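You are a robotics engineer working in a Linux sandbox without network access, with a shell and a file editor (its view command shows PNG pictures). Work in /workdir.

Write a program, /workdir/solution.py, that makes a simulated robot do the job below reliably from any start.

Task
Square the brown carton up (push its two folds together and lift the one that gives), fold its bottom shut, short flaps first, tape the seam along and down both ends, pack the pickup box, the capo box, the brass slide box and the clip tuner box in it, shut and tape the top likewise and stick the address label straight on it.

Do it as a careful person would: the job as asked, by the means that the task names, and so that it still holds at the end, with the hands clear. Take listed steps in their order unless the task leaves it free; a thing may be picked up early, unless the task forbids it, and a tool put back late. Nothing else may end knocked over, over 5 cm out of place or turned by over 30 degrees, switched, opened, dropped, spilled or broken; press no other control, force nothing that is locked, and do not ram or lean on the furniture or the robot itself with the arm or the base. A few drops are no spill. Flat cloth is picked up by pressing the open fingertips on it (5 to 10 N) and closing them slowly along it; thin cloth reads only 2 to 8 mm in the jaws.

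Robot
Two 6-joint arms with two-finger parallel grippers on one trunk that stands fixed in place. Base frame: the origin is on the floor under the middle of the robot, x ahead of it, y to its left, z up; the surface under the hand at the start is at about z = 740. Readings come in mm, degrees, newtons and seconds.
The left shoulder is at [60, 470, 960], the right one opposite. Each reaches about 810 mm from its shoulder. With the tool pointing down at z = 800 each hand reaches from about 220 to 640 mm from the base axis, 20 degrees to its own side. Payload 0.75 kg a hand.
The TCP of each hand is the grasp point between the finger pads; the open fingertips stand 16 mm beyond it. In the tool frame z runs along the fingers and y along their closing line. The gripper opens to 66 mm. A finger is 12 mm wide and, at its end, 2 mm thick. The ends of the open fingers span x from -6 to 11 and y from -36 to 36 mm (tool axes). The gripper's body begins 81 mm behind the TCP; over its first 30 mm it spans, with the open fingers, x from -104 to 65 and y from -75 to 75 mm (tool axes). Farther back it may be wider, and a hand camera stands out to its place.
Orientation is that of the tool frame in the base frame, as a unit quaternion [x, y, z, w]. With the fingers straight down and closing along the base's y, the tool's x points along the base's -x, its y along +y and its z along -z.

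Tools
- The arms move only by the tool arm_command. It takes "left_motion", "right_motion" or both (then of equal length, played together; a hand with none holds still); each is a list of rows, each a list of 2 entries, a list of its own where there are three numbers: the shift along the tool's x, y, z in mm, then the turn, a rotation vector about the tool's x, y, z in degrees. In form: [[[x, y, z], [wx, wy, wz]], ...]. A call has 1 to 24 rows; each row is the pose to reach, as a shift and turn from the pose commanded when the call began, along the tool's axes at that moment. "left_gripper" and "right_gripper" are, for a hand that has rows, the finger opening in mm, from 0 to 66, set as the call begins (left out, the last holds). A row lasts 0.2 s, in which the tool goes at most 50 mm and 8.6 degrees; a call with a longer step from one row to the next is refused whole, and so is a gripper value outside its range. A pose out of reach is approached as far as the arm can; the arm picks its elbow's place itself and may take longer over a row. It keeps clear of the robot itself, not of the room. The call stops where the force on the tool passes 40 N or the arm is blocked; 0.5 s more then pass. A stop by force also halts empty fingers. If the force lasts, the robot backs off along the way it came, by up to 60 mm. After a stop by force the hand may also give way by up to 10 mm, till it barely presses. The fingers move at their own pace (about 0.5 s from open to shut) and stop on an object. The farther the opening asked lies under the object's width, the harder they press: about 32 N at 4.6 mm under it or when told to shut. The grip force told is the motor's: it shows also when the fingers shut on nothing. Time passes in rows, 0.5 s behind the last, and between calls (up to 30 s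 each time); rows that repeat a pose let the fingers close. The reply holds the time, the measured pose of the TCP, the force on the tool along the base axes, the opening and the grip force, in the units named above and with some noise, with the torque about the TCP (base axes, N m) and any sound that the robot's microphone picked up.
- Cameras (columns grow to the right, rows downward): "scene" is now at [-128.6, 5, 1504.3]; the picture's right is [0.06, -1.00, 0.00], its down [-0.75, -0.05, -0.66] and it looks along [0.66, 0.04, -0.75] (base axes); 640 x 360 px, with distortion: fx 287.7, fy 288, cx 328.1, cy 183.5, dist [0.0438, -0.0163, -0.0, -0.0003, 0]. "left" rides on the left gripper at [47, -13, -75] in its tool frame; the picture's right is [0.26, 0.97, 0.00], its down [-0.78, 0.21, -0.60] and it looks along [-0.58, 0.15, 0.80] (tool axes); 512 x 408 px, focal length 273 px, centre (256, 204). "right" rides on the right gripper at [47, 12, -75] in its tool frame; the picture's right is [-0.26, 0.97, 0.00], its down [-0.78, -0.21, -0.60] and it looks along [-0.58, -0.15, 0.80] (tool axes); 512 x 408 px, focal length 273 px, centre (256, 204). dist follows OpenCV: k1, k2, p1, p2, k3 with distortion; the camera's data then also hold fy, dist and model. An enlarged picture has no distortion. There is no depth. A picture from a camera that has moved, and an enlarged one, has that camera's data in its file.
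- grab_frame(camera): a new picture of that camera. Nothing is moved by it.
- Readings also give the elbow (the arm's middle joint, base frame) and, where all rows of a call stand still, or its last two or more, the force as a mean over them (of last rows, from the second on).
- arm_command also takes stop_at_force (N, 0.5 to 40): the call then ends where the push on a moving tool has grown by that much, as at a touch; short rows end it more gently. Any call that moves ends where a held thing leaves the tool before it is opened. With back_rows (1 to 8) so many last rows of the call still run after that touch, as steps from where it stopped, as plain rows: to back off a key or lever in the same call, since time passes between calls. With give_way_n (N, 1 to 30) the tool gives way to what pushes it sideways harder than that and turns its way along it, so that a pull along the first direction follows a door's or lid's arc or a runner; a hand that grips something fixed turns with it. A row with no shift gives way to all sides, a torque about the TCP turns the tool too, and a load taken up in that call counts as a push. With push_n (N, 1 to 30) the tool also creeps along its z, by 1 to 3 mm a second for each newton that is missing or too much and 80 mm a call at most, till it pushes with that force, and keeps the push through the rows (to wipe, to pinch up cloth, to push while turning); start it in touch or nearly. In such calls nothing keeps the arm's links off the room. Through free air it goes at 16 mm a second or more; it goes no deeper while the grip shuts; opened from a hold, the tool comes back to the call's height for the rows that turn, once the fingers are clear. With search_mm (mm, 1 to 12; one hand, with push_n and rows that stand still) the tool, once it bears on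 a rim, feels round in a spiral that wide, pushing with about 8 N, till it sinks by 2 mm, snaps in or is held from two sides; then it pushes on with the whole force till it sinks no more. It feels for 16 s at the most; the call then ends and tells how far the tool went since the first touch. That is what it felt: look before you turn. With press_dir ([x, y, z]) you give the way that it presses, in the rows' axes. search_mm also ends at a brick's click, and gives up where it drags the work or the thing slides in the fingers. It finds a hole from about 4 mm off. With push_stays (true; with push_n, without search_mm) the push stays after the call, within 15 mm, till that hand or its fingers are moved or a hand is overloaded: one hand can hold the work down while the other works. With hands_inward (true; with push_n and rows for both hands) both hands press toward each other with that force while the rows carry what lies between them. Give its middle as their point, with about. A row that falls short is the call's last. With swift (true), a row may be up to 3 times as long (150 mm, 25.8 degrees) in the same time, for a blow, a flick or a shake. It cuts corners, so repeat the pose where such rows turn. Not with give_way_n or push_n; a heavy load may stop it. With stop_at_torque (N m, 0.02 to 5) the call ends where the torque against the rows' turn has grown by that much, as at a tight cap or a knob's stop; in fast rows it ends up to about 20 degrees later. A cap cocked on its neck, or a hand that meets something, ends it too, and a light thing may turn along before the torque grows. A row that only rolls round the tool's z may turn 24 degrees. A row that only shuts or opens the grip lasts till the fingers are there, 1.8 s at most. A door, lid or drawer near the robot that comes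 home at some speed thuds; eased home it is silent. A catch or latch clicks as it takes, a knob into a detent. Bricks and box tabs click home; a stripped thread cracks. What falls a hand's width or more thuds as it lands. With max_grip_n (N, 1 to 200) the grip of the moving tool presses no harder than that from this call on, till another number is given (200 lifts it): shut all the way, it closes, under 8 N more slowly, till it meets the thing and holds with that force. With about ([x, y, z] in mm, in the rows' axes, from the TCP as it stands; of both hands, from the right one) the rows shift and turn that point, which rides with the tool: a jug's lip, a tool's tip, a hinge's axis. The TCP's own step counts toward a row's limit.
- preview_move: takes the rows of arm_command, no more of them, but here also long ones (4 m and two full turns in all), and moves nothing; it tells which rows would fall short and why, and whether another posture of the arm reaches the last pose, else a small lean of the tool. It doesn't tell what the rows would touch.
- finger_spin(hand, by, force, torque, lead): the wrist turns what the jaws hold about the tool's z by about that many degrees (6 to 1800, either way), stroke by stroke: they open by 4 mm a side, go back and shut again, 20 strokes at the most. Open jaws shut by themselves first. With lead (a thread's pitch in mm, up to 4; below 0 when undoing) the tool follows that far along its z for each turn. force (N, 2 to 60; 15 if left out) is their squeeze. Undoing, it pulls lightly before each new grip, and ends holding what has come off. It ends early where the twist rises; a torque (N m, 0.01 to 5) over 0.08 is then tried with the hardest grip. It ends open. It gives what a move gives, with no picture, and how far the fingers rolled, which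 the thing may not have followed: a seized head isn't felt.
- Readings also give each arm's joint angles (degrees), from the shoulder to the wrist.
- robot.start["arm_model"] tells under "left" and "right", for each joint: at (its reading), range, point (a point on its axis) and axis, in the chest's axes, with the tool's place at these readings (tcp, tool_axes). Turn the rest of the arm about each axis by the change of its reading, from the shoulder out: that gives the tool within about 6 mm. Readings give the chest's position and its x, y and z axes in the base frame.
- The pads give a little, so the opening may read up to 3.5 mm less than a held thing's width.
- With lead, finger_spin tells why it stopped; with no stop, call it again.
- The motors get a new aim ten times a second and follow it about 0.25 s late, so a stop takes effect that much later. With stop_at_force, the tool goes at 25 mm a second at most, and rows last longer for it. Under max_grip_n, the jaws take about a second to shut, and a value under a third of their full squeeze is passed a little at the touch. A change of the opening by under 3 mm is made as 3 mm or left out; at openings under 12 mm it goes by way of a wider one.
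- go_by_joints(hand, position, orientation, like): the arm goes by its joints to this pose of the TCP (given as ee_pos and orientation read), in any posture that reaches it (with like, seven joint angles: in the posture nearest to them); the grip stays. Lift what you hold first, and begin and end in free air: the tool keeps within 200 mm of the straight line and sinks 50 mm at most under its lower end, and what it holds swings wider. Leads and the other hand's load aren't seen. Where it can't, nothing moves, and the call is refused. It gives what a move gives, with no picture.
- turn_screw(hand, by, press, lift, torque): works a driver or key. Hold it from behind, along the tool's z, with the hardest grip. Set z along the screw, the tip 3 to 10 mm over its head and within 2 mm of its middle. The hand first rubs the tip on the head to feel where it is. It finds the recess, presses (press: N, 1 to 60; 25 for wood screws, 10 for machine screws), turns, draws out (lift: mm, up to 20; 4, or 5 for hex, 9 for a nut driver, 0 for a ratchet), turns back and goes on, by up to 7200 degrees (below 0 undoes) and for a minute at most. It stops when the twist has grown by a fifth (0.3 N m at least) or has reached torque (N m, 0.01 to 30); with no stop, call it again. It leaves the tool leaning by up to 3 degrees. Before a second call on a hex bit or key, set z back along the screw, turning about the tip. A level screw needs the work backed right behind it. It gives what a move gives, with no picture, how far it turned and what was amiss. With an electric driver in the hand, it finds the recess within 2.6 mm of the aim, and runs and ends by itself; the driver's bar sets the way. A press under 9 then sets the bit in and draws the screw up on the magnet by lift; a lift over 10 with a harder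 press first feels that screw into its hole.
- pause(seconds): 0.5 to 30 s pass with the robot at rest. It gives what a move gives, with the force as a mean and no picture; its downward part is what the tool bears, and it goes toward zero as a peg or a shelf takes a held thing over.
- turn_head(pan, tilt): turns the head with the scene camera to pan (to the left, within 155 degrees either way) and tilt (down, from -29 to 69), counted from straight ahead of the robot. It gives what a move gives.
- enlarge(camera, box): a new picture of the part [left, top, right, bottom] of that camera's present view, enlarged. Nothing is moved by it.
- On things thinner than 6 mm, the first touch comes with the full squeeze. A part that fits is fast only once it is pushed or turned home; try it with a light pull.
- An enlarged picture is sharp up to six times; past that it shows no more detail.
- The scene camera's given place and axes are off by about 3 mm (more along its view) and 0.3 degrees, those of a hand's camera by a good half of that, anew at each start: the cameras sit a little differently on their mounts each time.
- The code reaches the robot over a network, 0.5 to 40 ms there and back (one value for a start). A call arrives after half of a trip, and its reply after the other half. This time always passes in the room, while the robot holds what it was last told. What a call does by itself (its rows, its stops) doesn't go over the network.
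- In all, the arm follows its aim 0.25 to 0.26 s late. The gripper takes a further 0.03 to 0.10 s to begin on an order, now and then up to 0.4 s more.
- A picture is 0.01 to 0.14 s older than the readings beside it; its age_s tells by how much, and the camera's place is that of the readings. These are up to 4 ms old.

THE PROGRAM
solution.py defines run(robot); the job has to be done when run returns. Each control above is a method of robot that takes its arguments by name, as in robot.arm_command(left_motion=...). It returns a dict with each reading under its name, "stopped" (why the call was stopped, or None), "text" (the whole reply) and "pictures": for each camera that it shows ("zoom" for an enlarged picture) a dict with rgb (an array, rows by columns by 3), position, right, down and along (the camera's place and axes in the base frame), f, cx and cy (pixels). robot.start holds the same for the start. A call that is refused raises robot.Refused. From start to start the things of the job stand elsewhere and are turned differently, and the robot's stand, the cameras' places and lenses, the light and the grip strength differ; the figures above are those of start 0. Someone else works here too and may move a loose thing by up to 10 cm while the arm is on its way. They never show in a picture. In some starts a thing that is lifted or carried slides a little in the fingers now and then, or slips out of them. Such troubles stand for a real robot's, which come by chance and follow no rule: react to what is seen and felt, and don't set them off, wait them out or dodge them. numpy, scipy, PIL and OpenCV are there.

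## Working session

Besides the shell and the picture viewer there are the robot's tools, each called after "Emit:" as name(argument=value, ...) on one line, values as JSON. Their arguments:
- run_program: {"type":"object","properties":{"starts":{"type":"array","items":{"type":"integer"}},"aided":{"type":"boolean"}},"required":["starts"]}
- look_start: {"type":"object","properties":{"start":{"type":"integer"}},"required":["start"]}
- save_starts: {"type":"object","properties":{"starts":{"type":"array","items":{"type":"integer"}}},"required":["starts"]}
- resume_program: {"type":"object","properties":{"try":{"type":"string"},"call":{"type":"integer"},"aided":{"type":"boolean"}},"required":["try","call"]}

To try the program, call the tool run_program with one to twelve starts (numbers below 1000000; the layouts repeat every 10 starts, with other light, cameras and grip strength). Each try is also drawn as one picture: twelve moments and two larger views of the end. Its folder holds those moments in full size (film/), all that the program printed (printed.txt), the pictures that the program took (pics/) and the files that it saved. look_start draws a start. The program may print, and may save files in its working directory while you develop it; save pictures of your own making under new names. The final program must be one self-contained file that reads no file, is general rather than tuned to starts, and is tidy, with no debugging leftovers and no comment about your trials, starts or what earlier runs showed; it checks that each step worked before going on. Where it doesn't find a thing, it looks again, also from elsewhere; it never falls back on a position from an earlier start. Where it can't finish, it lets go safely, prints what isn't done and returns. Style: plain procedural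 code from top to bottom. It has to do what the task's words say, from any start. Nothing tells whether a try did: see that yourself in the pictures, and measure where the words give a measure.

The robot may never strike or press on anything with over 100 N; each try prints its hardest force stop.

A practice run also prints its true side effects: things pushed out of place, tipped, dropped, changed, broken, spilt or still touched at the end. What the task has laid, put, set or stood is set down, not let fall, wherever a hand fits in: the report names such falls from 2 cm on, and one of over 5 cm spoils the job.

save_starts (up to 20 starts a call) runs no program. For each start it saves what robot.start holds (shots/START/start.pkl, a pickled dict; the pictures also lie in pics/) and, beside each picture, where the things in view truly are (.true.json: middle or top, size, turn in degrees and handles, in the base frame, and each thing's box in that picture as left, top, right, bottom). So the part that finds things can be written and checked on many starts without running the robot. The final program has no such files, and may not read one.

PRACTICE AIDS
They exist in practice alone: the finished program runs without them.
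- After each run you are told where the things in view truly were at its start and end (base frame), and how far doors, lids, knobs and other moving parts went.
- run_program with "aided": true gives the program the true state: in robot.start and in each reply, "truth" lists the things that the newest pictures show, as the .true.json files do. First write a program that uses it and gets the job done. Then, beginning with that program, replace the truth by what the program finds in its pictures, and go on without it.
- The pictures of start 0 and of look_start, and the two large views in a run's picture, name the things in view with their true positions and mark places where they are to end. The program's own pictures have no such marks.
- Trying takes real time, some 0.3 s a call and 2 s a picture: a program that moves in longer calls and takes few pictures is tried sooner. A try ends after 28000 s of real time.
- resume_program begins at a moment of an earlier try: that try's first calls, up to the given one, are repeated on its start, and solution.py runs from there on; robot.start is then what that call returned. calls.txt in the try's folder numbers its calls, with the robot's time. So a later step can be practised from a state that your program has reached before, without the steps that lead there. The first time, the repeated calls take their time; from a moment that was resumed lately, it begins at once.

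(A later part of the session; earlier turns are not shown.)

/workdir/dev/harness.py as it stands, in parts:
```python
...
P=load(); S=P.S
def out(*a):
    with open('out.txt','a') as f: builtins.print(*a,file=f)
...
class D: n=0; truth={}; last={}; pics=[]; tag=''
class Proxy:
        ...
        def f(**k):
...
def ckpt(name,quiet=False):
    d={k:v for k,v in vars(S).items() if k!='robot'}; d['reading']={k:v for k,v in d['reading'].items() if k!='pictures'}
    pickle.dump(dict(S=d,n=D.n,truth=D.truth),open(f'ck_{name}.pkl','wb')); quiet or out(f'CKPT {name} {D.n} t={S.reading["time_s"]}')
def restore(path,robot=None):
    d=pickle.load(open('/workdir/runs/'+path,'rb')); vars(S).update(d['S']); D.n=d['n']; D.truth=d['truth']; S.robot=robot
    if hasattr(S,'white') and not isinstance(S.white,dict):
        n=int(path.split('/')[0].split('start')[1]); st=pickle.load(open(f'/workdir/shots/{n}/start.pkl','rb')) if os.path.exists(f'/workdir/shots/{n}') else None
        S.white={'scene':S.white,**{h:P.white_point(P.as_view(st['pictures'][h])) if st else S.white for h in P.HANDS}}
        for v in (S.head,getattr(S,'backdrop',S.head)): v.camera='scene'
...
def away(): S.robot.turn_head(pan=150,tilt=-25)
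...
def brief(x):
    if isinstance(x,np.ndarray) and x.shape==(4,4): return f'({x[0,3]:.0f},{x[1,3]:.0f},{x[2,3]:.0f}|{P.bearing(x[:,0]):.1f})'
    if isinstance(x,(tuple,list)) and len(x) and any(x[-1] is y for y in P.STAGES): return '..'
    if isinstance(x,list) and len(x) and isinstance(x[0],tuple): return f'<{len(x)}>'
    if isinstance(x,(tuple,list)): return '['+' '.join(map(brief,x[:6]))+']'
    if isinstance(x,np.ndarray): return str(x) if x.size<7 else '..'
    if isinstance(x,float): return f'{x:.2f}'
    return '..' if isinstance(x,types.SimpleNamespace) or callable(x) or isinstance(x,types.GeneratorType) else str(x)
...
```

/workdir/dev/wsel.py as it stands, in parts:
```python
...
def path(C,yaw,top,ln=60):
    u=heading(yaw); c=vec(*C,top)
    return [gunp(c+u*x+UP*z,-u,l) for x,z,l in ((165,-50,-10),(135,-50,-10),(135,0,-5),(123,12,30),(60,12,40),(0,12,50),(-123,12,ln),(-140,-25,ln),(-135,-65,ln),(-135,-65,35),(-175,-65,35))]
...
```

```bash
cd /workdir; cat src/75_flip.py src/80_label.py; cat dev/l.sh dev/s.sh dev/p.py dev/ed.py
```

```text
# ---------------------------------------------------------------- turning the carton over

DIAGONAL = np.degrees(np.arctan2(WIDTH, LENGTH))
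CORNER_SPAN, CORNER_HEIGHT = 240.0, 60.0


def at_corners(middle, azimuth, rolled, tilt, squeeze=0.0, out=0.0):
    """Both hands' open fingers astride opposite upright edges of the carton, which is rolled about the line between."""
    across = heading(azimuth)
    spin = turn(across, -rolled)
    side = spin @ heading(azimuth + 90)
    return {hand: (tip_at(middle - s * (across * (CORNER_SPAN / 2 + out) + side * 11),
                          axes(across * s * cos(tilt) - spin @ UP * sin(tilt), side * s)), across * s * squeeze)
            for hand, s in SIDE.items()}


def between_hands():
    return abs(np.linalg.norm(fingertips("left") - fingertips("right")) - CORNER_SPAN) < 12


def turn_over(top):
    """Squeeze the carton between two edges, roll it over in the air and set it down on its taped bottom."""
    start, azimuth = top[:3, 3] - UP * CORNER_HEIGHT, bearing(top[:, 0]) - DIAGONAL
    high, end = vec(440, -20, 1015), vec(S.work[0, 3] - 5, 0, TABLE + CORNER_HEIGHT - 2)
    lift = [at_corners(start * (1 - t) + high * t + UP * 40 * sin(180 * t), azimuth * (1 - t) - 88 * t, 0, 35 - 20 * t, 10)
            for t in np.linspace(0, 1, 7)]
    over = [at_corners(high, -88, rolled, 15 * cos(rolled), 10) for rolled in range(0, 181, 15)]
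    down = [at_corners(high * (1 - t) + end * t, -88 + 26 * t, 180, -15 - 30 * min(1.5 * t, 1), 10)
            for t in np.linspace(0, 1, 7)]
    ready = at_corners(start, azimuth, 0, 35, out=50)
    for hand in HANDS:
        travel(hand, ready[hand][0], 66)
    if apart(see_carton(BOTTOM_UP, [SHUT])[0], top) > 8:
        return
    move_both([at_corners(start, azimuth, 0, 35, out=6), lift[0]], step=6, hold=2)
    if not between_hands():
        return move_both([ready])
    for stations in (lift, over, down):
        for _ in range(3):
            if not move_both(stations, step=12, swing=5, hold=1):
                break
            stations = stations[np.argmin([np.abs(station["left"][0] - aim("left")).sum() for station in stations]):]
    move_both([at_corners(end + UP * z, -62, 180, -45, out=out) for z, out in ((0, 4), (5, 45), (60, 80))], step=10)
    S.blocks["carton"] = block(flat_pose(*end[:2], -62 - DIAGONAL), (LENGTH + 6, WIDTH + 6, UPRIGHT + FLAP + 3))


def flip_carton():
    for _ in range(4):
        park(*HANDS)
        if stands_upright():
            return
        turn_over(see_carton(BOTTOM_UP, [SHUT])[0])
    raise Failed("the carton could not be turned over")


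def stands_upright():
    """Whether the carton stands on its bottom with its flaps up, rather than on its flaps."""
    view = look(vec(S.work[0, 3], -30, TABLE + 100), 500)
    fits = [find_standing(view, rim, flaps) for rim, flaps in ((UPRIGHT, OPEN), (BOTTOM_UP, SHUT))]
    need(any(fits), "the carton is no longer standing where it can be seen")
    return under_tape(view, max(filter(None, fits), key=lambda fit: fit[2])[0] @ pose(UP * BOTTOM_UP)) < 0.3


# ---------------------------------------------------------------- packing

FLOOR = TABLE + 7


def packing_spots(name, footprint):
    """Places for a box along the carton's middle, on its floor or on a packed box; the lowest come first."""
    size = S.blocks[name][1]
    packed = [S.blocks[key] for key in BOXES if key not in S.unpacked]
    spots = []
    for along in (-54, 54) if size[0] > 80 else (-45, 45, -54, 54, -25, 25, 0):
        frame = footprint @ pose(X * along)
        under = [item for item in packed if abs(place(inverse(frame), item[0][:3, 3])[0]) < (size[0] + item[1][0]) / 2 + 2]
        level, bearer = max([(item[0][2, 3] + item[1][2], item) for item in under], key=lambda entry: entry[0],
                            default=(FLOOR, None))
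        goal = shifted(frame, UP * (level - TABLE))
        steady = bearer is None or clearance([goal[:3, 3] - UP * 10], [bearer]) < -8
        if steady and level + size[2] < TABLE + UPRIGHT - 11:
            spots.append((goal, int(TABLE + UPRIGHT + FLAP + 15 - level)))
    return sorted(spots, key=lambda spot: -spot[1])


def walls_of(footprint):
    """The open carton's four walls with their upright flaps, as obstacles."""
    half = vec(LENGTH, WIDTH, 0) / 2 + 98
    return [block(footprint @ pose(-inward * half), np.where(inward == 0, (600, 600, UPRIGHT + FLAP), 200))
            for inward in INWARD]


def seen_inside(name, hand, footprint):
    """Look down into the carton for a box that has slipped out: roughly where it is in there, or None."""
    for along, aside, pitch in ((-20, 0, -30), (40, -30, -45), (70, 30, -45)):
        tool = footprint @ pose((along * SIDE[hand], aside, 232), pointing(90 + 90 * SIDE[hand], pitch))
        if joint_margin(hand, joints_for(hand, tool)) > 2:
            travel(hand, tool, 66)
            view = hand_look(hand)
            opening = outline(view, place(footprint, cuboid(vec(LENGTH - 20, WIDTH - 20, 0), low=UPRIGHT + FLAP)))
            for points in blobs(view, colours(view)[BOXES[name][0]] & (opening > 0), TABLE + 55, 400)[:1]:
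                middle, _, _, yaw = rectangle(points)
                return block(flat_pose(*middle, yaw, FLOOR), BOXES[name][1])
    return None


def pack_boxes():
    for _ in range(14):
        if not S.unpacked:
            break
        survey()
        name, footprint = S.unpacked[0], see_carton(UPRIGHT, [OPEN])[0] @ pose(-UP * UPRIGHT)
        plan = plan_carry(name, packing_spots(name, footprint), walls_of(footprint))
        if plan is None:
            plan = plan_carry(name, free_spots(name, work_zone(), handy=True))
            need(plan is not None, f"the {name} box is out of reach")
        carry_box(name, *plan)
        lying = S.blocks.get(name) or seen_inside(name, plan[0], footprint)
        if lying and clearance([lying[0][:3, 3]], [S.blocks["carton"]]) < -3:
            S.blocks[name] = lying
            S.unpacked.remove(name)
    need(not S.unpacked, "the boxes could not all be packed")
    for name in BOXES:
        del S.blocks[name]


# ---------------------------------------------------------------- the label

# Where the label goes: along the middle of the front flap.
LABEL_ON_TOP = pose((0, 42, 3))


def label_held(label, held, along, height, pitch):
    """The tool's pose when the label's gripped end is at that place in a label's frame and slopes down so far."""
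    return label @ pose((along - LABEL[0] / 2, 0, height), turn(Y, pitch)) @ held


def laying_way(label, held):
    """Tool poses that touch the hanging label down with its far end and then draw it back flat."""
    return [label_held(label, held, LABEL[0] - 111 * sin(angle), 111 * cos(angle) + 25 * (angle < 15),
                       np.clip(90 - angle, 30, 55)) for angle in (14, 20, 30, 40, 50, 60, 70, 77, 82)]


def label_ways(target):
    """A pinch on the label's free end that suits the left arm, the way to it, and the way on to over the target."""
    options = []
    for oblique, pitch, side in product(range(-70, -9, 5), (15, 22, 30, 38), (1, -1)):
        held = tip_at(X * 11, axes(heading(oblique), UP * side))
        reach = [label_held(S.label, held, along, height, pitch) for along, height in ((-35, 70), (-32, 5), (0, 5))]
        peel = [label_held(S.label, held, *where) for where in ((-22, 22, pitch), (-25, 100, 30))]
        lay = laying_way(target, held)
        high, over = label_held(S.label, held, 60, 180, 45), shifted(lay[0], UP * 30)
        across = [between(high, over, share) for share in np.linspace(0, 1, 6)]
        margin = path_joints("left", reach + peel + across + lay)[1]
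        room = clearance(np.vstack([place(tool, hand_points(24)[8:]) for tool in reach + peel]), S.blocks.values())
        options.append((min(margin, 15) + 2 * min(room, 10) - abs(oblique + 25) / 10 - pitch / 10,
                        held, reach, peel + across))
    return max(options, key=lambda option: option[0])[1:]


def take_label(target):
    """Pinch the label's free end, peel it off and take it over the target. Returns the pinch."""
    for _ in range(4):
        survey()
        held, reach, carry = label_ways(target)
        travel("left", reach[0], 24)
        move(left=reach[1], step=12)
        again = find_label(look(S.label[:3, 3], 300))
        if again is not None and apart(again, S.label) < 6:
            if not move(left=reach[2], step=6, hold=1):
                grip("left", 0)
                move(left=carry[0], step=5)
                move(left=carry[1:], step=14, swing=4)
                if find_label(look(S.label[:3, 3], 300)) is None:
                    return held
                continue
        move(left=reach[1::-1], step=12, grips={"left": 24})
    raise Failed("the label could not be taken from its feeder")


def label_error(frame):
    """How far the label is shifted and turned from a frame over the carton, or None if it does not show there."""
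    view = look(frame[:3, 3], 240)
    masks = colours(view)
    change, share = refit(view, frame, LABEL, masks["white"] * 1.0 - (masks["brown"] | masks["orange"] | masks["table"]))
    return change if share > 0.4 else None


def dab(label, along, aside, height=0.0, force=0.0):
    """The right fingertips on the label."""
    return at(label, tip_at(vec(along, aside, height + 1), pointing(90, 22)), -UP * force)


def lay_label():
    """Lay the label on the carton, setting it straight before it sticks, and take the left fingers out from under it."""
    label = see_carton(UPRIGHT, [SHUT])[0] @ LABEL_ON_TOP
    held = take_label(label)
    label = aimed = see_carton(UPRIGHT, [SHUT])[0] @ LABEL_ON_TOP
    move(left=laying_way(aimed, held)[0], step=10, hold=6)
    move(left=laying_way(aimed, held)[1:-3], step=6, swing=3)
    for _ in range(3):
        move(left=laying_way(aimed, held)[-3], step=5, swing=2, hold=2)
        error = label_error(label @ pose((5, 0, 16), turn(Y, 20)))
        if error is None or np.all(np.abs(error) < (10, 4, 3)):
            break
        aimed = aimed @ inverse(flat_pose(*error, 0))
    move(left=laying_way(aimed, held)[-2:], step=5, swing=3)
    travel("right", dab(label, 40, 0, 60)[0], 0)
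    move(right=[dab(label, 40, 0, 10), dab(label, 40, 0, force=8)], step=8, hold=2)
    grip("left", 12)
    back = -aim("left")[:3, 2] * (1, 1, 0)
    nudge("left", back * 35, back * 60 + UP * 50, step=8)
    park("left")
    move(right=dab(label, 40, 0, 20))


def smooth_label():
    """Press the label down all over, and see that it lies straight."""
    park(*HANDS)
    label = see_carton(UPRIGHT, [SHUT])[0] @ LABEL_ON_TOP
    error = label_error(label)
    need(error is not None, "the label is not on the carton")
    label = label @ flat_pose(*error, 0)
    travel("right", dab(label, 22, -22, 50)[0], 44)
    for along, aside in product((22, 0, -22), (-22, 22)):
        move(right=[dab(label, along, aside, 12), dab(label, along, aside, force=10)], step=8, hold=2)
        move(right=dab(label, along, aside, 12))
    park("right")
    need(abs(error[2]) < 5, f"the label is {abs(error[2]):.0f} degrees askew")
#!/bin/bash
# l.sh [n]: out.txt of the last batch
cd /workdir; N=${1:-$(ls runs | sort -V | tail -1 | cut -d_ -f1)}; for d in runs/${N}_*; do echo "== $d"; cat $d/out.txt | grep -v "${2:-zzzz}" | cut -c1-${3:-190}; done
#!/bin/bash
/workdir/dev/l.sh "$1" "${2:-zzzz}" ${3:-170} | sed 's/T .*|/T/; s/\.00//g' | tr '\n' '~' | sed 's/~   T/ T/g' | tr '~' '\n'
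# p.py run [cols scale from to crop]: montage of the peek pictures
import sys; sys.path.insert(0,'/workdir/dev')
from harness import *
a=sys.argv[1:]+[None]*6
run=a[0] if a[0] and a[0]!='-' else sorted(os.listdir('/workdir/runs'),key=lambda s:int(s.split('_')[0]))[-1]
V=[v for v in views(run) if (v.tag=='peek' or a[5]=='all') and int(a[3] or 0)<=v.n<=int(a[4] or 9999)]
ims=[]
for v in V:
    im=np.ascontiguousarray(v.rgb[:,110:530] if v.kind=='zoom' and a[5]!='all' else v.rgb); cv2.putText(im,str(v.n),(5,25),0,.8,(255,255,0),2); ims.append(im)
sheet(ims,int(a[1] or 4),float(a[2] or .8))
def sub(f,*pairs):
    f='/workdir/'+f; s=open(f).read()
    for a,b in pairs:
        assert a in s,(f,a); s=s.replace(a,b)
    open(f,'w').write(s)
def cut(f,a,b,new):
    """replace from the first a up to (not including) the next b"""
    f='/workdir/'+f; s=open(f).read(); i=s.index(a); j=s.index(b,i) if b else len(s); open(f,'w').write(s[:i]+new+s[j:])
```

```bash
cd /workdir; cat >> dev/harness.py <<'EOF'

def state():
    t=D.last; c=t.get('brown carton',{})
    return ' '.join(f"{''.join(w[0] for w in k.split())}={v['now']:.0f}" for k,v in t.items() if 'now' in v and abs(v['now'])>1.5 and k not in('back wall',))+f" | {c.get('centre')} {c.get('yaw')} {c.get('tilt')}"
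def whole(robot,ck=None,first=0,last=99,names=('open_tube','carry_box','sway_tube','shift_carton','fold_short_flap','fold_long_flap','hold_shut','take_gun','start_tape','end_tape','is_taped','turn_over','take_label','label_error'),gaze=True):
    """the real run(), with a checkpoint per step and per named function"""
    robot=Proxy(robot); log=[]
    for name in names:
        def w(*a,_f=getattr(P,name),_n=name,**k):
            n=D.n; ckpt(f'{n}_{_n}',True)
            try: r=_f(*a,**k)
            except Exception: log.append(f'{n}:{_n}!'); raise
            x=[str(v) for v in a if isinstance(v,(str,int))][:2]
            log.append(f"{n}:{_n}{'('+','.join(x)+')' if x else ''}"+('='+brief(r) if _n in('open_tube','is_taped','label_error') else '')); return r
        setattr(P,name,w)
    def wrapped(i,name,f):
        def g():
            ckpt(f'{D.n}_step{i}',True); n=D.n
            try: f()
            except Exception as e: out('  EXC',repr(e),[f'{f.name}:{f.line[:50]}' for f in traceback.extract_tb(e.__traceback__) if 'harness' not in f.filename][-3:]); raise
            finally: out(f'{n} step{i} t={S.reading["time_s"]:.0f}',*log,'T',state() if i>1 else ''); log.clear()
        return name,g
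    P.STEPS=tuple(wrapped(i,*s) for i,s in enumerate(P.STEPS))[first:last+1]
    if ck: restore(ck,robot); P.begin=lambda r:None
    try: P.run(robot)
    except Exception as e: out('CRASH',repr(e))
    ckpt(f'{D.n}_end',True)
    if gaze: away()
EOF
cat > solution.py <<'EOF'
import sys; sys.path.insert(0,'/workdir/dev')
from harness import *
def run(robot): whole(robot)
EOF
```

```text
(no output)
```

Emit:
run_program(starts=[100,101,102,103,104,105,106,107,108,109], aided=true)

```text
start 100: the program ran to its end; ended at 1356 s after 561 calls; force stops 0; side effects: none; picture: runs/100_start100/film.png
truly, at the start (base frame, mm): brown carton middle [452.0, 88.0, 742.0], turned -81.0 degrees; pickup box middle [623.0, 274.0, 758.0], turned -42.0 degrees; brown carton inside top [408.0, 81.0, 828.0], turned -81.0 degrees; capo box middle [549.0, -303.0, 753.0], turned 36.0 degrees; brass slide box middle [365.0, 306.0, 757.0], turned -17.0 degrees; clip tuner box middle [388.0, -270.0, 755.0], turned 7.0 degrees; address label middle [459.0, 448.0, 815.0], turned -105.0 degrees; brown carton back bottom flap middle [385.0, -94.0, 752.0], turned to 0.0 degrees (shut 90.0, open 0.0); label feeder middle [484.0, 441.0, 777.0], turned -105.0 degrees; brown carton back wall middle [477.0, -80.0, 752.0], turned to 178.0 degrees (shut 90.0, open 0.0); brown carton front bottom flap middle [359.0, 74.0, 742.0], turned to 0.0 degrees (shut 90.0, open 0.0); brown carton left bottom flap middle [358.0, 109.0, 749.0], turned to 0.0 degrees (shut 90.0, open 0.0); brown carton left wall middle [447.0, 123.0, 749.0], turned to 2.0 degrees (shut 90.0, open 0.0); brown carton back top flap middle [570.0, -66.0, 752.0], turned to 0.0 degrees (shut 90.0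, open 0.0); brown carton left top flap middle [536.0, 136.0, 749.0], turned to 0.0 degrees (shut 90.0, open 0.0); brown carton front top flap middle [545.0, 102.0, 742.0], turned to 0.0 degrees (shut 90.0, open 0.0)
truly, at the end (base frame, mm): brown carton middle [450.0, 10.0, 792.0], turned -39.0 degrees; address label middle [421.0, -21.0, 846.0], turned -131.0 degrees; label feeder middle [484.0, 441.0, 777.0], turned -105.0 degrees; red tape gun middle [521.0, -440.0, 769.0], turned 6.0 degrees
truly, parts that move: brown carton back bottom flap turns from 90 (shut) to 0 (open) degrees: 0 at the start, -1.6 to 90.3 on the way, 90 at the end; brown carton back wall turns from 90 (shut) to 0 (open) degrees: 178 at the start, 45 to 178 on the way, 90.4 at the end; brown carton front bottom flap turns from 90 (shut) to 0 (open) degrees: 0 at the start, 0 to 90.3 on the way, 90 at the end; brown carton left bottom flap turns from 90 (shut) to 0 (open) degrees: 0 at the start, 0 to 119.3 on the way, 89.7 at the end; brown carton left wall turns from 90 (shut) to 0 (open) degrees: 2 at the start, 2 to 135 on the way, 89.6 at the end; brown carton back top flap turns from 90 (shut) to 0 (open) degrees: 0 at the start, -2.3 to 90.3 on the way, 90 at the end; brown carton left top flap turns from 90 (shut) to 0 (open) degrees: 0 at the start, 0 to 106.6 on the way, 89.9 at the end; brown carton front top flap turns from 90 (shut) to 0 (open) degrees: 0 at the start, -1.9 to 90.3 on the way, 90.2 at the end

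start 101: the program ran to its end; ended at 305 s after 174 calls; force stops 0; side effects: none; picture: runs/100_start101/film.png
truly, at the start (base frame, mm): brown carton middle [394.0, 128.0, 742.0], turned -119.0 degrees; pickup box middle [364.0, 333.0, 758.0], turned -177.0 degrees; brown carton inside top [355.0, 149.0, 828.0], turned -119.0 degrees; capo box middle [449.0, -220.0, 753.0], turned 6.0 degrees; brass slide box middle [232.0, 295.0, 757.0], turned -11.0 degrees; clip tuner box middle [233.0, -230.0, 755.0], turned -13.0 degrees; address label middle [399.0, 473.0, 815.0], turned -66.0 degrees; brown carton back wall middle [313.0, -21.0, 752.0], turned to 178.0 degrees (shut 90.0, open 0.0); brown carton back bottom flap middle [230.0, 24.0, 752.0], turned to 0.0 degrees (shut 90.0, open 0.0); brown carton back top flap middle [395.0, -66.0, 752.0], turned to 0.0 degrees (shut 90.0, open 0.0); brown carton front bottom flap middle [312.0, 173.0, 742.0], turned to 0.0 degrees (shut 90.0, open 0.0); brown carton left wall middle [411.0, 159.0, 749.0], turned to 2.0 degrees (shut 90.0, open 0.0); brown carton left bottom flap middle [332.0, 202.0, 749.0], turned to 0.0 degrees (shut 90.0, open 0.0); brown carton front top flap middle [477.0, 83.0, 742.0], turned to 0.0 degrees (shut 90.0, open 0.0); label feeder middle [422.0, 483.0, 777.0], turned -66.0 degrees; brown carton left top flap middle [490.0, 116.0, 749.0], turned to 0.0 degrees (shut 90.0, open 0.0)
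truly, at the end (base frame, mm): brown carton inside top [281.0, 28.0, 829.0], turned -122.0 degrees; capo box middle [480.0, -284.0, 753.0], turned 0.0 degrees; clip tuner box middle [237.0, -314.0, 755.0], turned -32.0 degrees; red tape gun middle [391.0, -389.0, 769.0], turned -5.0 degrees
truly, parts that move: brown carton back wall turns from 90 (shut) to 0 (open) degrees: 178 at the start, 178 to 178 on the way, 178 at the end; brown carton back bottom flap turns from 90 (shut) to 0 (open) degrees: 0 at the start, 0 to 0.6 on the way, 0.5 at the end; brown carton back top flap turns from 90 (shut) to 0 (open) degrees: 0 at the start, 0 to 0.1 on the way, 0.1 at the end; brown carton front bottom flap turns from 90 (shut) to 0 (open) degrees: 0 at the start, 0 to 1 on the way, 1 at the end; brown carton left wall turns from 90 (shut) to 0 (open) degrees: 2 at the start, 2 to 2 on the way, 2 at the end; brown carton left bottom flap turns from 90 (shut) to 0 (open) degrees: 0 at the start, -1.1 to 0 on the way, -1 at the end; brown carton front top flap turns from 90 (shut) to 0 (open) degrees: 0 at the start, 0 to 0.2 on the way, 0.2 at the end; brown carton left top flap turns from 90 (shut) to 0 (open) degrees: 0 at the start, 0 to 0.1 on the way, 0.1 at the end

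start 102: the program ran to its end; ended at 884 s after 372 calls; force stops 0; side effects: parcel left top is still touched; parcel left bottom is still touched; parcel back bottom is still touched; picture: runs/100_start102/film.png
truly, at the start (base frame, mm): brown carton middle [420.0, 72.0, 742.0], turned -101.0 degrees; pickup box middle [352.0, 341.0, 758.0], turned -57.0 degrees; brown carton inside top [377.0, 80.0, 828.0], turned -101.0 degrees; capo box middle [453.0, -356.0, 753.0], turned -169.0 degrees; brass slide box middle [680.0, 151.0, 757.0], turned -177.0 degrees; clip tuner box middle [350.0, -269.0, 755.0], turned -77.0 degrees; address label middle [565.0, 333.0, 815.0], turned -66.0 degrees; brown carton back bottom flap middle [297.0, -78.0, 752.0], turned to 0.0 degrees (shut 90.0, open 0.0); brown carton back wall middle [389.0, -95.0, 752.0], turned to 178.0 degrees (shut 90.0, open 0.0); brown carton back top flap middle [482.0, -113.0, 752.0], turned to 0.0 degrees (shut 90.0, open 0.0); brown carton left bottom flap middle [338.0, 123.0, 749.0], turned to 0.0 degrees (shut 90.0, open 0.0); brown carton left wall middle [427.0, 106.0, 749.0], turned to 2.0 degrees (shut 90.0, open 0.0); brown carton front bottom flap middle [328.0, 89.0, 742.0], turned to 0.0 degrees (shut 90.0, open 0.0); brown carton left top flap middle [515.0, 90.0, 749.0], turned to 0.0 degrees (shut 90.0, open 0.0); brown carton front top flap middle [513.0, 54.0, 742.0], turned to 0.0 degrees (shut 90.0, open 0.0); label feeder middle [589.0, 344.0, 777.0], turned -66.0 degrees
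truly, at the end (base frame, mm): brown carton middle [275.0, 375.0, 947.0], turned 18.0 degrees; pickup box middle [340.0, 362.0, 758.0], turned -135.0 degrees; capo box middle [453.0, -356.0, 753.0], turned -169.0 degrees; brass slide box middle [680.0, 151.0, 757.0], turned -177.0 degrees; clip tuner box middle [340.0, -295.0, 755.0], turned 180.0 degrees; address label middle [565.0, 333.0, 815.0], turned -66.0 degrees; brown carton front bottom flap middle [334.0, 336.0, 995.0], turned to -47.4 degrees (shut 90.0, open 0.0); brown carton front top flap middle [208.0, 384.0, 882.0], turned to -1.3 degrees (shut 90.0, open 0.0); red tape gun middle [540.0, -487.0, 769.0], turned -1.0 degrees
truly, parts that move: brown carton back bottom flap turns from 90 (shut) to 0 (open) degrees: 0 at the start, -9 to 71.2 on the way, 6.8 at the end; brown carton back wall turns from 90 (shut) to 0 (open) degrees: 178 at the start, 45 to 178 on the way, 83.2 at the end; brown carton back top flap turns from 90 (shut) to 0 (open) degrees: 0 at the start, -20.4 to 2.8 on the way, -7 at the end; brown carton left bottom flap turns from 90 (shut) to 0 (open) degrees: 0 at the start, -12.7 to 2.3 on the way, -4.1 at the end; brown carton left wall turns from 90 (shut) to 0 (open) degrees: 2 at the start, 2 to 135 on the way, 96.8 at the end; brown carton front bottom flap turns from 90 (shut) to 0 (open) degrees: 0 at the start, -82.6 to 90.3 on the way, -47.4 at the end; brown carton left top flap turns from 90 (shut) to 0 (open) degrees: 0 at the start, -1.2 to 22.9 on the way, 8.3 at the end; brown carton front top flap turns from 90 (shut) to 0 (open) degrees: 0 at the start, -1.3 to 2.1 on the way, -1.3 at the end

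start 103: the program ran to its end; ended at 1525 s after 708 calls; force stops 1, the hardest at 40 N; side effects: none; picture: runs/100_start103/film.png
truly, at the start (base frame, mm): brown carton middle [440.0, 135.0, 742.0], turned -90.0 degrees; pickup box middle [465.0, 320.0, 758.0], turned -2.0 degrees; brown carton inside top [395.0, 135.0, 828.0], turned -90.0 degrees; capo box middle [465.0, -218.0, 753.0], turned 2.0 degrees; brass slide box middle [353.0, 358.0, 757.0], turned -42.0 degrees; clip tuner box middle [340.0, -225.0, 755.0], turned 4.0 degrees; address label middle [475.0, 440.0, 815.0], turned -90.0 degrees; brown carton back bottom flap middle [346.0, -35.0, 752.0], turned to 0.0 degrees (shut 90.0, open 0.0); brown carton back wall middle [440.0, -35.0, 752.0], turned to 178.0 degrees (shut 90.0, open 0.0); label feeder middle [501.0, 440.0, 777.0], turned -90.0 degrees; brown carton left bottom flap middle [350.0, 170.0, 749.0], turned to 0.0 degrees (shut 90.0, open 0.0); brown carton front bottom flap middle [346.0, 135.0, 742.0], turned to 0.0 degrees (shut 90.0, open 0.0); brown carton left wall middle [440.0, 170.0, 749.0], turned to 2.0 degrees (shut 90.0, open 0.0); brown carton back top flap middle [534.0, -35.0, 752.0], turned to 0.0 degrees (shut 90.0, open 0.0); brown carton left top flap middle [530.0, 170.0, 749.0], turned to 0.0 degrees (shut 90.0, open 0.0); brown carton front top flap middle [534.0, 135.0, 742.0], turned to 0.0 degrees (shut 90.0, open 0.0)
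truly, at the end (base frame, mm): brown carton middle [460.0, 7.0, 792.0], turned -39.0 degrees; address label middle [433.0, -27.0, 846.0], turned -129.0 degrees; label feeder middle [501.0, 440.0, 777.0], turned -90.0 degrees; red tape gun middle [468.0, -357.0, 769.0], turned 8.0 degrees
truly, parts that move: brown carton back bottom flap turns from 90 (shut) to 0 (open) degrees: 0 at the start, -1.5 to 90.3 on the way, 90 at the end; brown carton back wall turns from 90 (shut) to 0 (open) degrees: 178 at the start, 45 to 178 on the way, 90.4 at the end; brown carton left bottom flap turns from 90 (shut) to 0 (open) degrees: 0 at the start, -0.1 to 118.5 on the way, 89.7 at the end; brown carton front bottom flap turns from 90 (shut) to 0 (open) degrees: 0 at the start, 0 to 90.3 on the way, 90 at the end; brown carton left wall turns from 90 (shut) to 0 (open) degrees: 2 at the start, 2 to 135 on the way, 89.6 at the end; brown carton back top flap turns from 90 (shut) to 0 (open) degrees: 0 at the start, -1.1 to 90.3 on the way, 90 at the end; brown carton left top flap turns from 90 (shut) to 0 (open) degrees: 0 at the start, 0 to 105 on the way, 89.9 at the end; brown carton front top flap turns from 90 (shut) to 0 (open) degrees: 0 at the start, -1.9 to 90.3 on the way, 90.2 at the end

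start 104: the program ran to its end; ended at 421 s after 239 calls; force stops 1, the hardest at 40 N; side effects: none; picture: runs/100_start104/film.png
truly, at the start (base frame, mm): brown carton middle [371.0, 101.0, 742.0], turned -91.0 degrees; pickup box middle [402.0, 328.0, 758.0], turned -13.0 degrees; brown carton inside top [326.0, 102.0, 828.0], turned -91.0 degrees; capo box middle [461.0, -228.0, 753.0], turned 4.0 degrees; brass slide box middle [346.0, 428.0, 757.0], turned 152.0 degrees; clip tuner box middle [343.0, -226.0, 755.0], turned 158.0 degrees; address label middle [558.0, 421.0, 815.0], turned -121.0 degrees; brown carton back bottom flap middle [274.0, -67.0, 752.0], turned to 0.0 degrees (shut 90.0, open 0.0); brown carton back wall middle [368.0, -68.0, 752.0], turned to 178.0 degrees (shut 90.0, open 0.0); brown carton front bottom flap middle [277.0, 103.0, 742.0], turned to 0.0 degrees (shut 90.0, open 0.0); brown carton left bottom flap middle [281.0, 138.0, 749.0], turned to 0.0 degrees (shut 90.0, open 0.0); brown carton left wall middle [371.0, 137.0, 749.0], turned to 2.0 degrees (shut 90.0, open 0.0); brown carton back top flap middle [461.0, -70.0, 752.0], turned to 0.0 degrees (shut 90.0, open 0.0); brown carton left top flap middle [461.0, 135.0, 749.0], turned to 0.0 degrees (shut 90.0, open 0.0); label feeder middle [581.0, 408.0, 777.0], turned -121.0 degrees; brown carton front top flap middle [465.0, 100.0, 742.0], turned to 0.0 degrees (shut 90.0, open 0.0)
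truly, at the end (base frame, mm): brown carton middle [433.0, -25.0, 742.0], turned -70.0 degrees; pickup box middle [441.0, 321.0, 758.0], turned -89.0 degrees; brown carton inside top [391.0, -40.0, 828.0], turned -70.0 degrees; capo box middle [440.0, -299.0, 753.0], turned 44.0 degrees; brass slide box middle [346.0, 428.0, 757.0], turned 152.0 degrees; clip tuner box middle [338.0, -279.0, 755.0], turned 0.0 degrees; address label middle [558.0, 421.0, 815.0], turned -121.0 degrees; red tape gun middle [496.0, -397.0, 769.0], turned 21.0 degrees; brown carton back bottom flap middle [399.0, -207.0, 802.0], turned to 0.0 degrees (shut 90.0, open 0.0); brown carton right bottom flap middle [416.0, -244.0, 770.0], turned to 0.2 degrees (shut 90.0, open 0.0)
truly, parts that move: brown carton back bottom flap turns from 90 (shut) to 0 (open) degrees: 0 at the start, 0 to 0 on the way, 0 at the end; brown carton back wall turns from 90 (shut) to 0 (open) degrees: 178 at the start, 95.6 to 178 on the way, 160.6 at the end; brown carton front bottom flap turns from 90 (shut) to 0 (open) degrees: 0 at the start, 0 to 0.6 on the way, 0.6 at the end; brown carton left bottom flap turns from 90 (shut) to 0 (open) degrees: 0 at the start, 0 to 0.1 on the way, 0.1 at the end; brown carton left wall turns from 90 (shut) to 0 (open) degrees: 2 at the start, 2 to 84.4 on the way, 19.5 at the end; brown carton back top flap turns from 90 (shut) to 0 (open) degrees: 0 at the start, 0 to 0.2 on the way, 0.2 at the end; brown carton left top flap turns from 90 (shut) to 0 (open) degrees: 0 at the start, 0 to 0.2 on the way, 0.2 at the end; brown carton front top flap turns from 90 (shut) to 0 (open) degrees: 0 at the start, 0 to 0.8 on the way, 0.8 at the end

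start 105: the program ran to its end; ended at 1820 s after 1291 calls; force stops 1, the hardest at 40 N; side effects: none; picture: runs/100_start105/film.png
truly, at the start (base frame, mm): brown carton middle [490.0, 135.0, 742.0], turned -90.0 degrees; pickup box middle [515.0, 320.0, 758.0], turned -2.0 degrees; brown carton inside top [445.0, 135.0, 828.0], turned -90.0 degrees; capo box middle [515.0, -218.0, 753.0], turned 2.0 degrees; brass slide box middle [379.0, 356.0, 757.0], turned -10.0 degrees; clip tuner box middle [390.0, -225.0, 755.0], turned 4.0 degrees; address label middle [525.0, 440.0, 815.0], turned -90.0 degrees; brown carton back bottom flap middle [396.0, -35.0, 752.0], turned to 0.0 degrees (shut 90.0, open 0.0); brown carton back wall middle [490.0, -35.0, 752.0], turned to 178.0 degrees (shut 90.0, open 0.0); label feeder middle [551.0, 440.0, 777.0], turned -90.0 degrees; brown carton left bottom flap middle [400.0, 170.0, 749.0], turned to 0.0 degrees (shut 90.0, open 0.0); brown carton left wall middle [490.0, 170.0, 749.0], turned to 2.0 degrees (shut 90.0, open 0.0); brown carton front bottom flap middle [396.0, 135.0, 742.0], turned to 0.0 degrees (shut 90.0, open 0.0); brown carton back top flap middle [584.0, -35.0, 752.0], turned to 0.0 degrees (shut 90.0, open 0.0); brown carton left top flap middle [580.0, 170.0, 749.0], turned to 0.0 degrees (shut 90.0, open 0.0); brown carton front top flap middle [584.0, 135.0, 742.0], turned to 0.0 degrees (shut 90.0, open 0.0)
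truly, at the end (base frame, mm): brown carton middle [491.0, -14.0, 792.0], turned -100.0 degrees; pickup box middle [415.0, 51.0, 765.0], turned -101.0 degrees; capo box middle [403.0, -475.0, 753.0], turned 0.0 degrees; brass slide box middle [338.0, 361.0, 757.0], turned -90.0 degrees; clip tuner box middle [401.0, -278.0, 755.0], turned 0.0 degrees; address label middle [525.0, 440.0, 815.0], turned -90.0 degrees; label feeder middle [551.0, 440.0, 777.0], turned -90.0 degrees
truly, parts that move: brown carton back bottom flap turns from 90 (shut) to 0 (open) degrees: 0 at the start, -2.3 to 90.3 on the way, 90.1 at the end; brown carton back wall turns from 90 (shut) to 0 (open) degrees: 178 at the start, 45 to 178 on the way, 90.4 at the end; brown carton left bottom flap turns from 90 (shut) to 0 (open) degrees: 0 at the start, 0 to 121.1 on the way, 89.8 at the end; brown carton left wall turns from 90 (shut) to 0 (open) degrees: 2 at the start, 2 to 135 on the way, 89.6 at the end; brown carton front bottom flap turns from 90 (shut) to 0 (open) degrees: 0 at the start, 0 to 90.3 on the way, 90.1 at the end; brown carton back top flap turns from 90 (shut) to 0 (open) degrees: 0 at the start, -2.9 to 3 on the way, 1 at the end; brown carton left top flap turns from 90 (shut) to 0 (open) degrees: 0 at the start, 0 to 0 on the way, 0 at the end; brown carton front top flap turns from 90 (shut) to 0 (open) degrees: 0 at the start, -2.6 to 3.1 on the way, 0.4 at the end

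start 106: the program ran to its end; ended at 1324 s after 586 calls; force stops 0; side effects: none; picture: runs/100_start106/film.png
truly, at the start (base frame, mm): brown carton middle [476.0, 102.0, 742.0], turned -96.0 degrees; pickup box middle [508.0, 316.0, 758.0], turned 30.0 degrees; brown carton inside top [432.0, 107.0, 828.0], turned -96.0 degrees; capo box middle [403.0, -223.0, 753.0], turned -11.0 degrees; brass slide box middle [394.0, 286.0, 757.0], turned -25.0 degrees; clip tuner box middle [306.0, -239.0, 755.0], turned -98.0 degrees; address label middle [440.0, 471.0, 815.0], turned -74.0 degrees; brown carton back bottom flap middle [366.0, -57.0, 752.0], turned to 0.0 degrees (shut 90.0, open 0.0); brown carton left bottom flap middle [390.0, 147.0, 749.0], turned to 0.0 degrees (shut 90.0, open 0.0); brown carton back wall middle [459.0, -67.0, 752.0], turned to 178.0 degrees (shut 90.0, open 0.0); brown carton left wall middle [480.0, 137.0, 749.0], turned to 2.0 degrees (shut 90.0, open 0.0); brown carton front bottom flap middle [383.0, 112.0, 742.0], turned to 0.0 degrees (shut 90.0, open 0.0); label feeder middle [465.0, 478.0, 777.0], turned -74.0 degrees; brown carton left top flap middle [569.0, 128.0, 749.0], turned to 0.0 degrees (shut 90.0, open 0.0); brown carton front top flap middle [570.0, 93.0, 742.0], turned to 0.0 degrees (shut 90.0, open 0.0); brown carton back top flap middle [552.0, -76.0, 752.0], turned to 0.0 degrees (shut 90.0, open 0.0)
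truly, at the end (base frame, mm): brown carton middle [453.0, 5.0, 792.0], turned -40.0 degrees; address label middle [428.0, -27.0, 846.0], turned -131.0 degrees; label feeder middle [465.0, 478.0, 777.0], turned -74.0 degrees
truly, parts that move: brown carton back bottom flap turns from 90 (shut) to 0 (open) degrees: 0 at the start, -1.9 to 90.3 on the way, 90 at the end; brown carton left bottom flap turns from 90 (shut) to 0 (open) degrees: 0 at the start, 0 to 119.5 on the way, 89.7 at the end; brown carton back wall turns from 90 (shut) to 0 (open) degrees: 178 at the start, 45 to 178 on the way, 90.6 at the end; brown carton left wall turns from 90 (shut) to 0 (open) degrees: 2 at the start, 2 to 135 on the way, 89.4 at the end; brown carton front bottom flap turns from 90 (shut) to 0 (open) degrees: 0 at the start, 0 to 90.3 on the way, 90 at the end; brown carton left top flap turns from 90 (shut) to 0 (open) degrees: 0 at the start, 0 to 106.6 on the way, 89.9 at the end; brown carton front top flap turns from 90 (shut) to 0 (open) degrees: 0 at the start, -1.5 to 90.3 on the way, 90.2 at the end; brown carton back top flap turns from 90 (shut) to 0 (open) degrees: 0 at the start, -3.3 to 90.3 on the way, 90 at the end

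start 107: the program ran to its end; ended at 1422 s after 658 calls; force stops 0; side effects: none; picture: runs/100_start107/film.png
truly, at the start (base frame, mm): brown carton middle [390.0, 135.0, 742.0], turned -90.0 degrees; pickup box middle [314.0, 406.0, 758.0], turned -5.0 degrees; brown carton inside top [345.0, 135.0, 828.0], turned -90.0 degrees; capo box middle [415.0, -218.0, 753.0], turned 2.0 degrees; brass slide box middle [384.0, 296.0, 757.0], turned 150.0 degrees; clip tuner box middle [290.0, -225.0, 755.0], turned 4.0 degrees; address label middle [425.0, 440.0, 815.0], turned -90.0 degrees; brown carton back bottom flap middle [296.0, -35.0, 752.0], turned to 0.0 degrees (shut 90.0, open 0.0); label feeder middle [451.0, 440.0, 777.0], turned -90.0 degrees; brown carton back wall middle [390.0, -35.0, 752.0], turned to 178.0 degrees (shut 90.0, open 0.0); brown carton front bottom flap middle [296.0, 135.0, 742.0], turned to 0.0 degrees (shut 90.0, open 0.0); brown carton left wall middle [390.0, 170.0, 749.0], turned to 2.0 degrees (shut 90.0, open 0.0); brown carton left bottom flap middle [300.0, 170.0, 749.0], turned to 0.0 degrees (shut 90.0, open 0.0); brown carton back top flap middle [484.0, -35.0, 752.0], turned to 0.0 degrees (shut 90.0, open 0.0); brown carton left top flap middle [480.0, 170.0, 749.0], turned to 0.0 degrees (shut 90.0, open 0.0); brown carton front top flap middle [484.0, 135.0, 742.0], turned to 0.0 degrees (shut 90.0, open 0.0)
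truly, at the end (base frame, mm): brown carton middle [449.0, 21.0, 792.0], turned -37.0 degrees; address label middle [423.0, -16.0, 846.0], turned -127.0 degrees; label feeder middle [451.0, 440.0, 777.0], turned -90.0 degrees; red tape gun middle [425.0, -358.0, 769.0], turned 10.0 degrees
truly, parts that move: brown carton back bottom flap turns from 90 (shut) to 0 (open) degrees: 0 at the start, -1.9 to 90.3 on the way, 90 at the end; brown carton back wall turns from 90 (shut) to 0 (open) degrees: 178 at the start, 45 to 178 on the way, 90.5 at the end; brown carton front bottom flap turns from 90 (shut) to 0 (open) degrees: 0 at the start, 0 to 90.3 on the way, 90 at the end; brown carton left wall turns from 90 (shut) to 0 (open) degrees: 2 at the start, 2 to 135 on the way, 89.5 at the end; brown carton left bottom flap turns from 90 (shut) to 0 (open) degrees: 0 at the start, 0 to 119.3 on the way, 89.7 at the end; brown carton back top flap turns from 90 (shut) to 0 (open) degrees: 0 at the start, -2.7 to 90.3 on the way, 90 at the end; brown carton left top flap turns from 90 (shut) to 0 (open) degrees: 0 at the start, 0 to 105.7 on the way, 89.9 at the end; brown carton front top flap turns from 90 (shut) to 0 (open) degrees: 0 at the start, -2 to 90.3 on the way, 90.2 at the end

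start 108: the program ran to its end; ended at 717 s after 313 calls; force stops 6, the hardest at 56 N; side effects: none; picture: runs/100_start108/film.png
truly, at the start (base frame, mm): brown carton middle [340.0, 135.0, 742.0], turned -90.0 degrees; pickup box middle [365.0, 320.0, 758.0], turned -2.0 degrees; brown carton inside top [295.0, 135.0, 828.0], turned -90.0 degrees; capo box middle [365.0, -218.0, 753.0], turned 2.0 degrees; brass slide box middle [241.0, 356.0, 757.0], turned -155.0 degrees; clip tuner box middle [240.0, -225.0, 755.0], turned 4.0 degrees; address label middle [375.0, 440.0, 815.0], turned -90.0 degrees; label feeder middle [401.0, 440.0, 777.0], turned -90.0 degrees; brown carton back bottom flap middle [246.0, -35.0, 752.0], turned to 0.0 degrees (shut 90.0, open 0.0); brown carton back wall middle [340.0, -35.0, 752.0], turned to 178.0 degrees (shut 90.0, open 0.0); brown carton back top flap middle [434.0, -35.0, 752.0], turned to 0.0 degrees (shut 90.0, open 0.0); brown carton front bottom flap middle [246.0, 135.0, 742.0], turned to 0.0 degrees (shut 90.0, open 0.0); brown carton left wall middle [340.0, 170.0, 749.0], turned to 2.0 degrees (shut 90.0, open 0.0); brown carton left bottom flap middle [250.0, 170.0, 749.0], turned to 0.0 degrees (shut 90.0, open 0.0); brown carton left top flap middle [430.0, 170.0, 749.0], turned to 0.0 degrees (shut 90.0, open 0.0); brown carton front top flap middle [434.0, 135.0, 742.0], turned to 0.0 degrees (shut 90.0, open 0.0)
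truly, at the end (base frame, mm): brown carton middle [342.0, -132.0, 876.0], turned -40.0 degrees; pickup box middle [418.0, 320.0, 758.0], turned 0.0 degrees; capo box middle [537.0, -280.0, 753.0], turned 1.0 degrees; brass slide box middle [257.0, 440.0, 757.0], turned -90.0 degrees; clip tuner box middle [257.0, -276.0, 755.0], turned -1.0 degrees; address label middle [375.0, 440.0, 815.0], turned -90.0 degrees; label feeder middle [401.0, 440.0, 777.0], turned -90.0 degrees; red tape gun middle [364.0, -356.0, 769.0], turned 10.0 degrees; brown carton front bottom flap middle [364.0, -106.0, 953.0], turned to 52.6 degrees (shut 90.0, open 0.0)
truly, parts that move: brown carton back bottom flap turns from 90 (shut) to 0 (open) degrees: 0 at the start, -2 to 90.3 on the way, 52.6 at the end; brown carton back wall turns from 90 (shut) to 0 (open) degrees: 178 at the start, 45 to 178 on the way, 90.2 at the end; brown carton back top flap turns from 90 (shut) to 0 (open) degrees: 0 at the start, -3.1 to 4 on the way, 0.3 at the end; brown carton front bottom flap turns from 90 (shut) to 0 (open) degrees: 0 at the start, 0 to 90.3 on the way, 52.6 at the end; brown carton left wall turns from 90 (shut) to 0 (open) degrees: 2 at the start, 2 to 135 on the way, 89.8 at the end; brown carton left bottom flap turns from 90 (shut) to 0 (open) degrees: 0 at the start, 0 to 120.2 on the way, 87.6 at the end; brown carton left top flap turns from 90 (shut) to 0 (open) degrees: 0 at the start, 0 to 0 on the way, -0 at the end; brown carton front top flap turns from 90 (shut) to 0 (open) degrees: 0 at the start, -2.3 to 3.9 on the way, 0.8 at the end

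start 109: the program ran to its end; ended at 403 s after 217 calls; force stops 1, the hardest at 40 N; side effects: none; picture: runs/100_start109/film.png
truly, at the start (base frame, mm): brown carton middle [427.0, 97.0, 742.0], turned -91.0 degrees; pickup box middle [424.0, 334.0, 758.0], turned 10.0 degrees; brown carton inside top [382.0, 97.0, 828.0], turned -91.0 degrees; capo box middle [505.0, -228.0, 753.0], turned 5.0 degrees; brass slide box middle [318.0, 352.0, 757.0], turned 159.0 degrees; clip tuner box middle [310.0, -243.0, 755.0], turned -8.0 degrees; address label middle [582.0, 398.0, 815.0], turned -91.0 degrees; brown carton back bottom flap middle [331.0, -72.0, 752.0], turned to 0.0 degrees (shut 90.0, open 0.0); brown carton back wall middle [425.0, -73.0, 752.0], turned to 178.0 degrees (shut 90.0, open 0.0); brown carton left wall middle [427.0, 132.0, 749.0], turned to 2.0 degrees (shut 90.0, open 0.0); brown carton left bottom flap middle [337.0, 133.0, 749.0], turned to 0.0 degrees (shut 90.0, open 0.0); label feeder middle [608.0, 397.0, 777.0], turned -91.0 degrees; brown carton front bottom flap middle [333.0, 98.0, 742.0], turned to 0.0 degrees (shut 90.0, open 0.0); brown carton left top flap middle [517.0, 131.0, 749.0], turned to 0.0 degrees (shut 90.0, open 0.0); brown carton back top flap middle [519.0, -74.0, 752.0], turned to 0.0 degrees (shut 90.0, open 0.0); brown carton front top flap middle [520.0, 96.0, 742.0], turned to 0.0 degrees (shut 90.0, open 0.0)
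truly, at the end (base frame, mm): brown carton middle [457.0, 13.0, 742.0], turned -59.0 degrees; pickup box middle [464.0, 364.0, 758.0], turned 135.0 degrees; brown carton inside top [419.0, -10.0, 828.0], turned -59.0 degrees; capo box middle [443.0, -279.0, 753.0], turned -1.0 degrees; brass slide box middle [305.0, 360.0, 757.0], turned 46.0 degrees; clip tuner box middle [304.0, -278.0, 755.0], turned -179.0 degrees; address label middle [582.0, 398.0, 815.0], turned -91.0 degrees
truly, parts that move: brown carton back bottom flap turns from 90 (shut) to 0 (open) degrees: 0 at the start, 0 to 0 on the way, -0 at the end; brown carton back wall turns from 90 (shut) to 0 (open) degrees: 178 at the start, 99.2 to 178 on the way, 164.8 at the end; brown carton left wall turns from 90 (shut) to 0 (open) degrees: 2 at the start, 2 to 80.8 on the way, 15.2 at the end; brown carton left bottom flap turns from 90 (shut) to 0 (open) degrees: 0 at the start, 0 to 0 on the way, 0 at the end; brown carton front bottom flap turns from 90 (shut) to 0 (open) degrees: 0 at the start, 0 to 0.9 on the way, 0.9 at the end; brown carton left top flap turns from 90 (shut) to 0 (open) degrees: 0 at the start, -0.8 to 0 on the way, -0.8 at the end; brown carton back top flap turns from 90 (shut) to 0 (open) degrees: 0 at the start, 0 to 0.1 on the way, 0.1 at the end; brown carton front top flap turns from 90 (shut) to 0 (open) degrees: 0 at the start, 0 to 1.1 on the way, 1.1 at the end
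```

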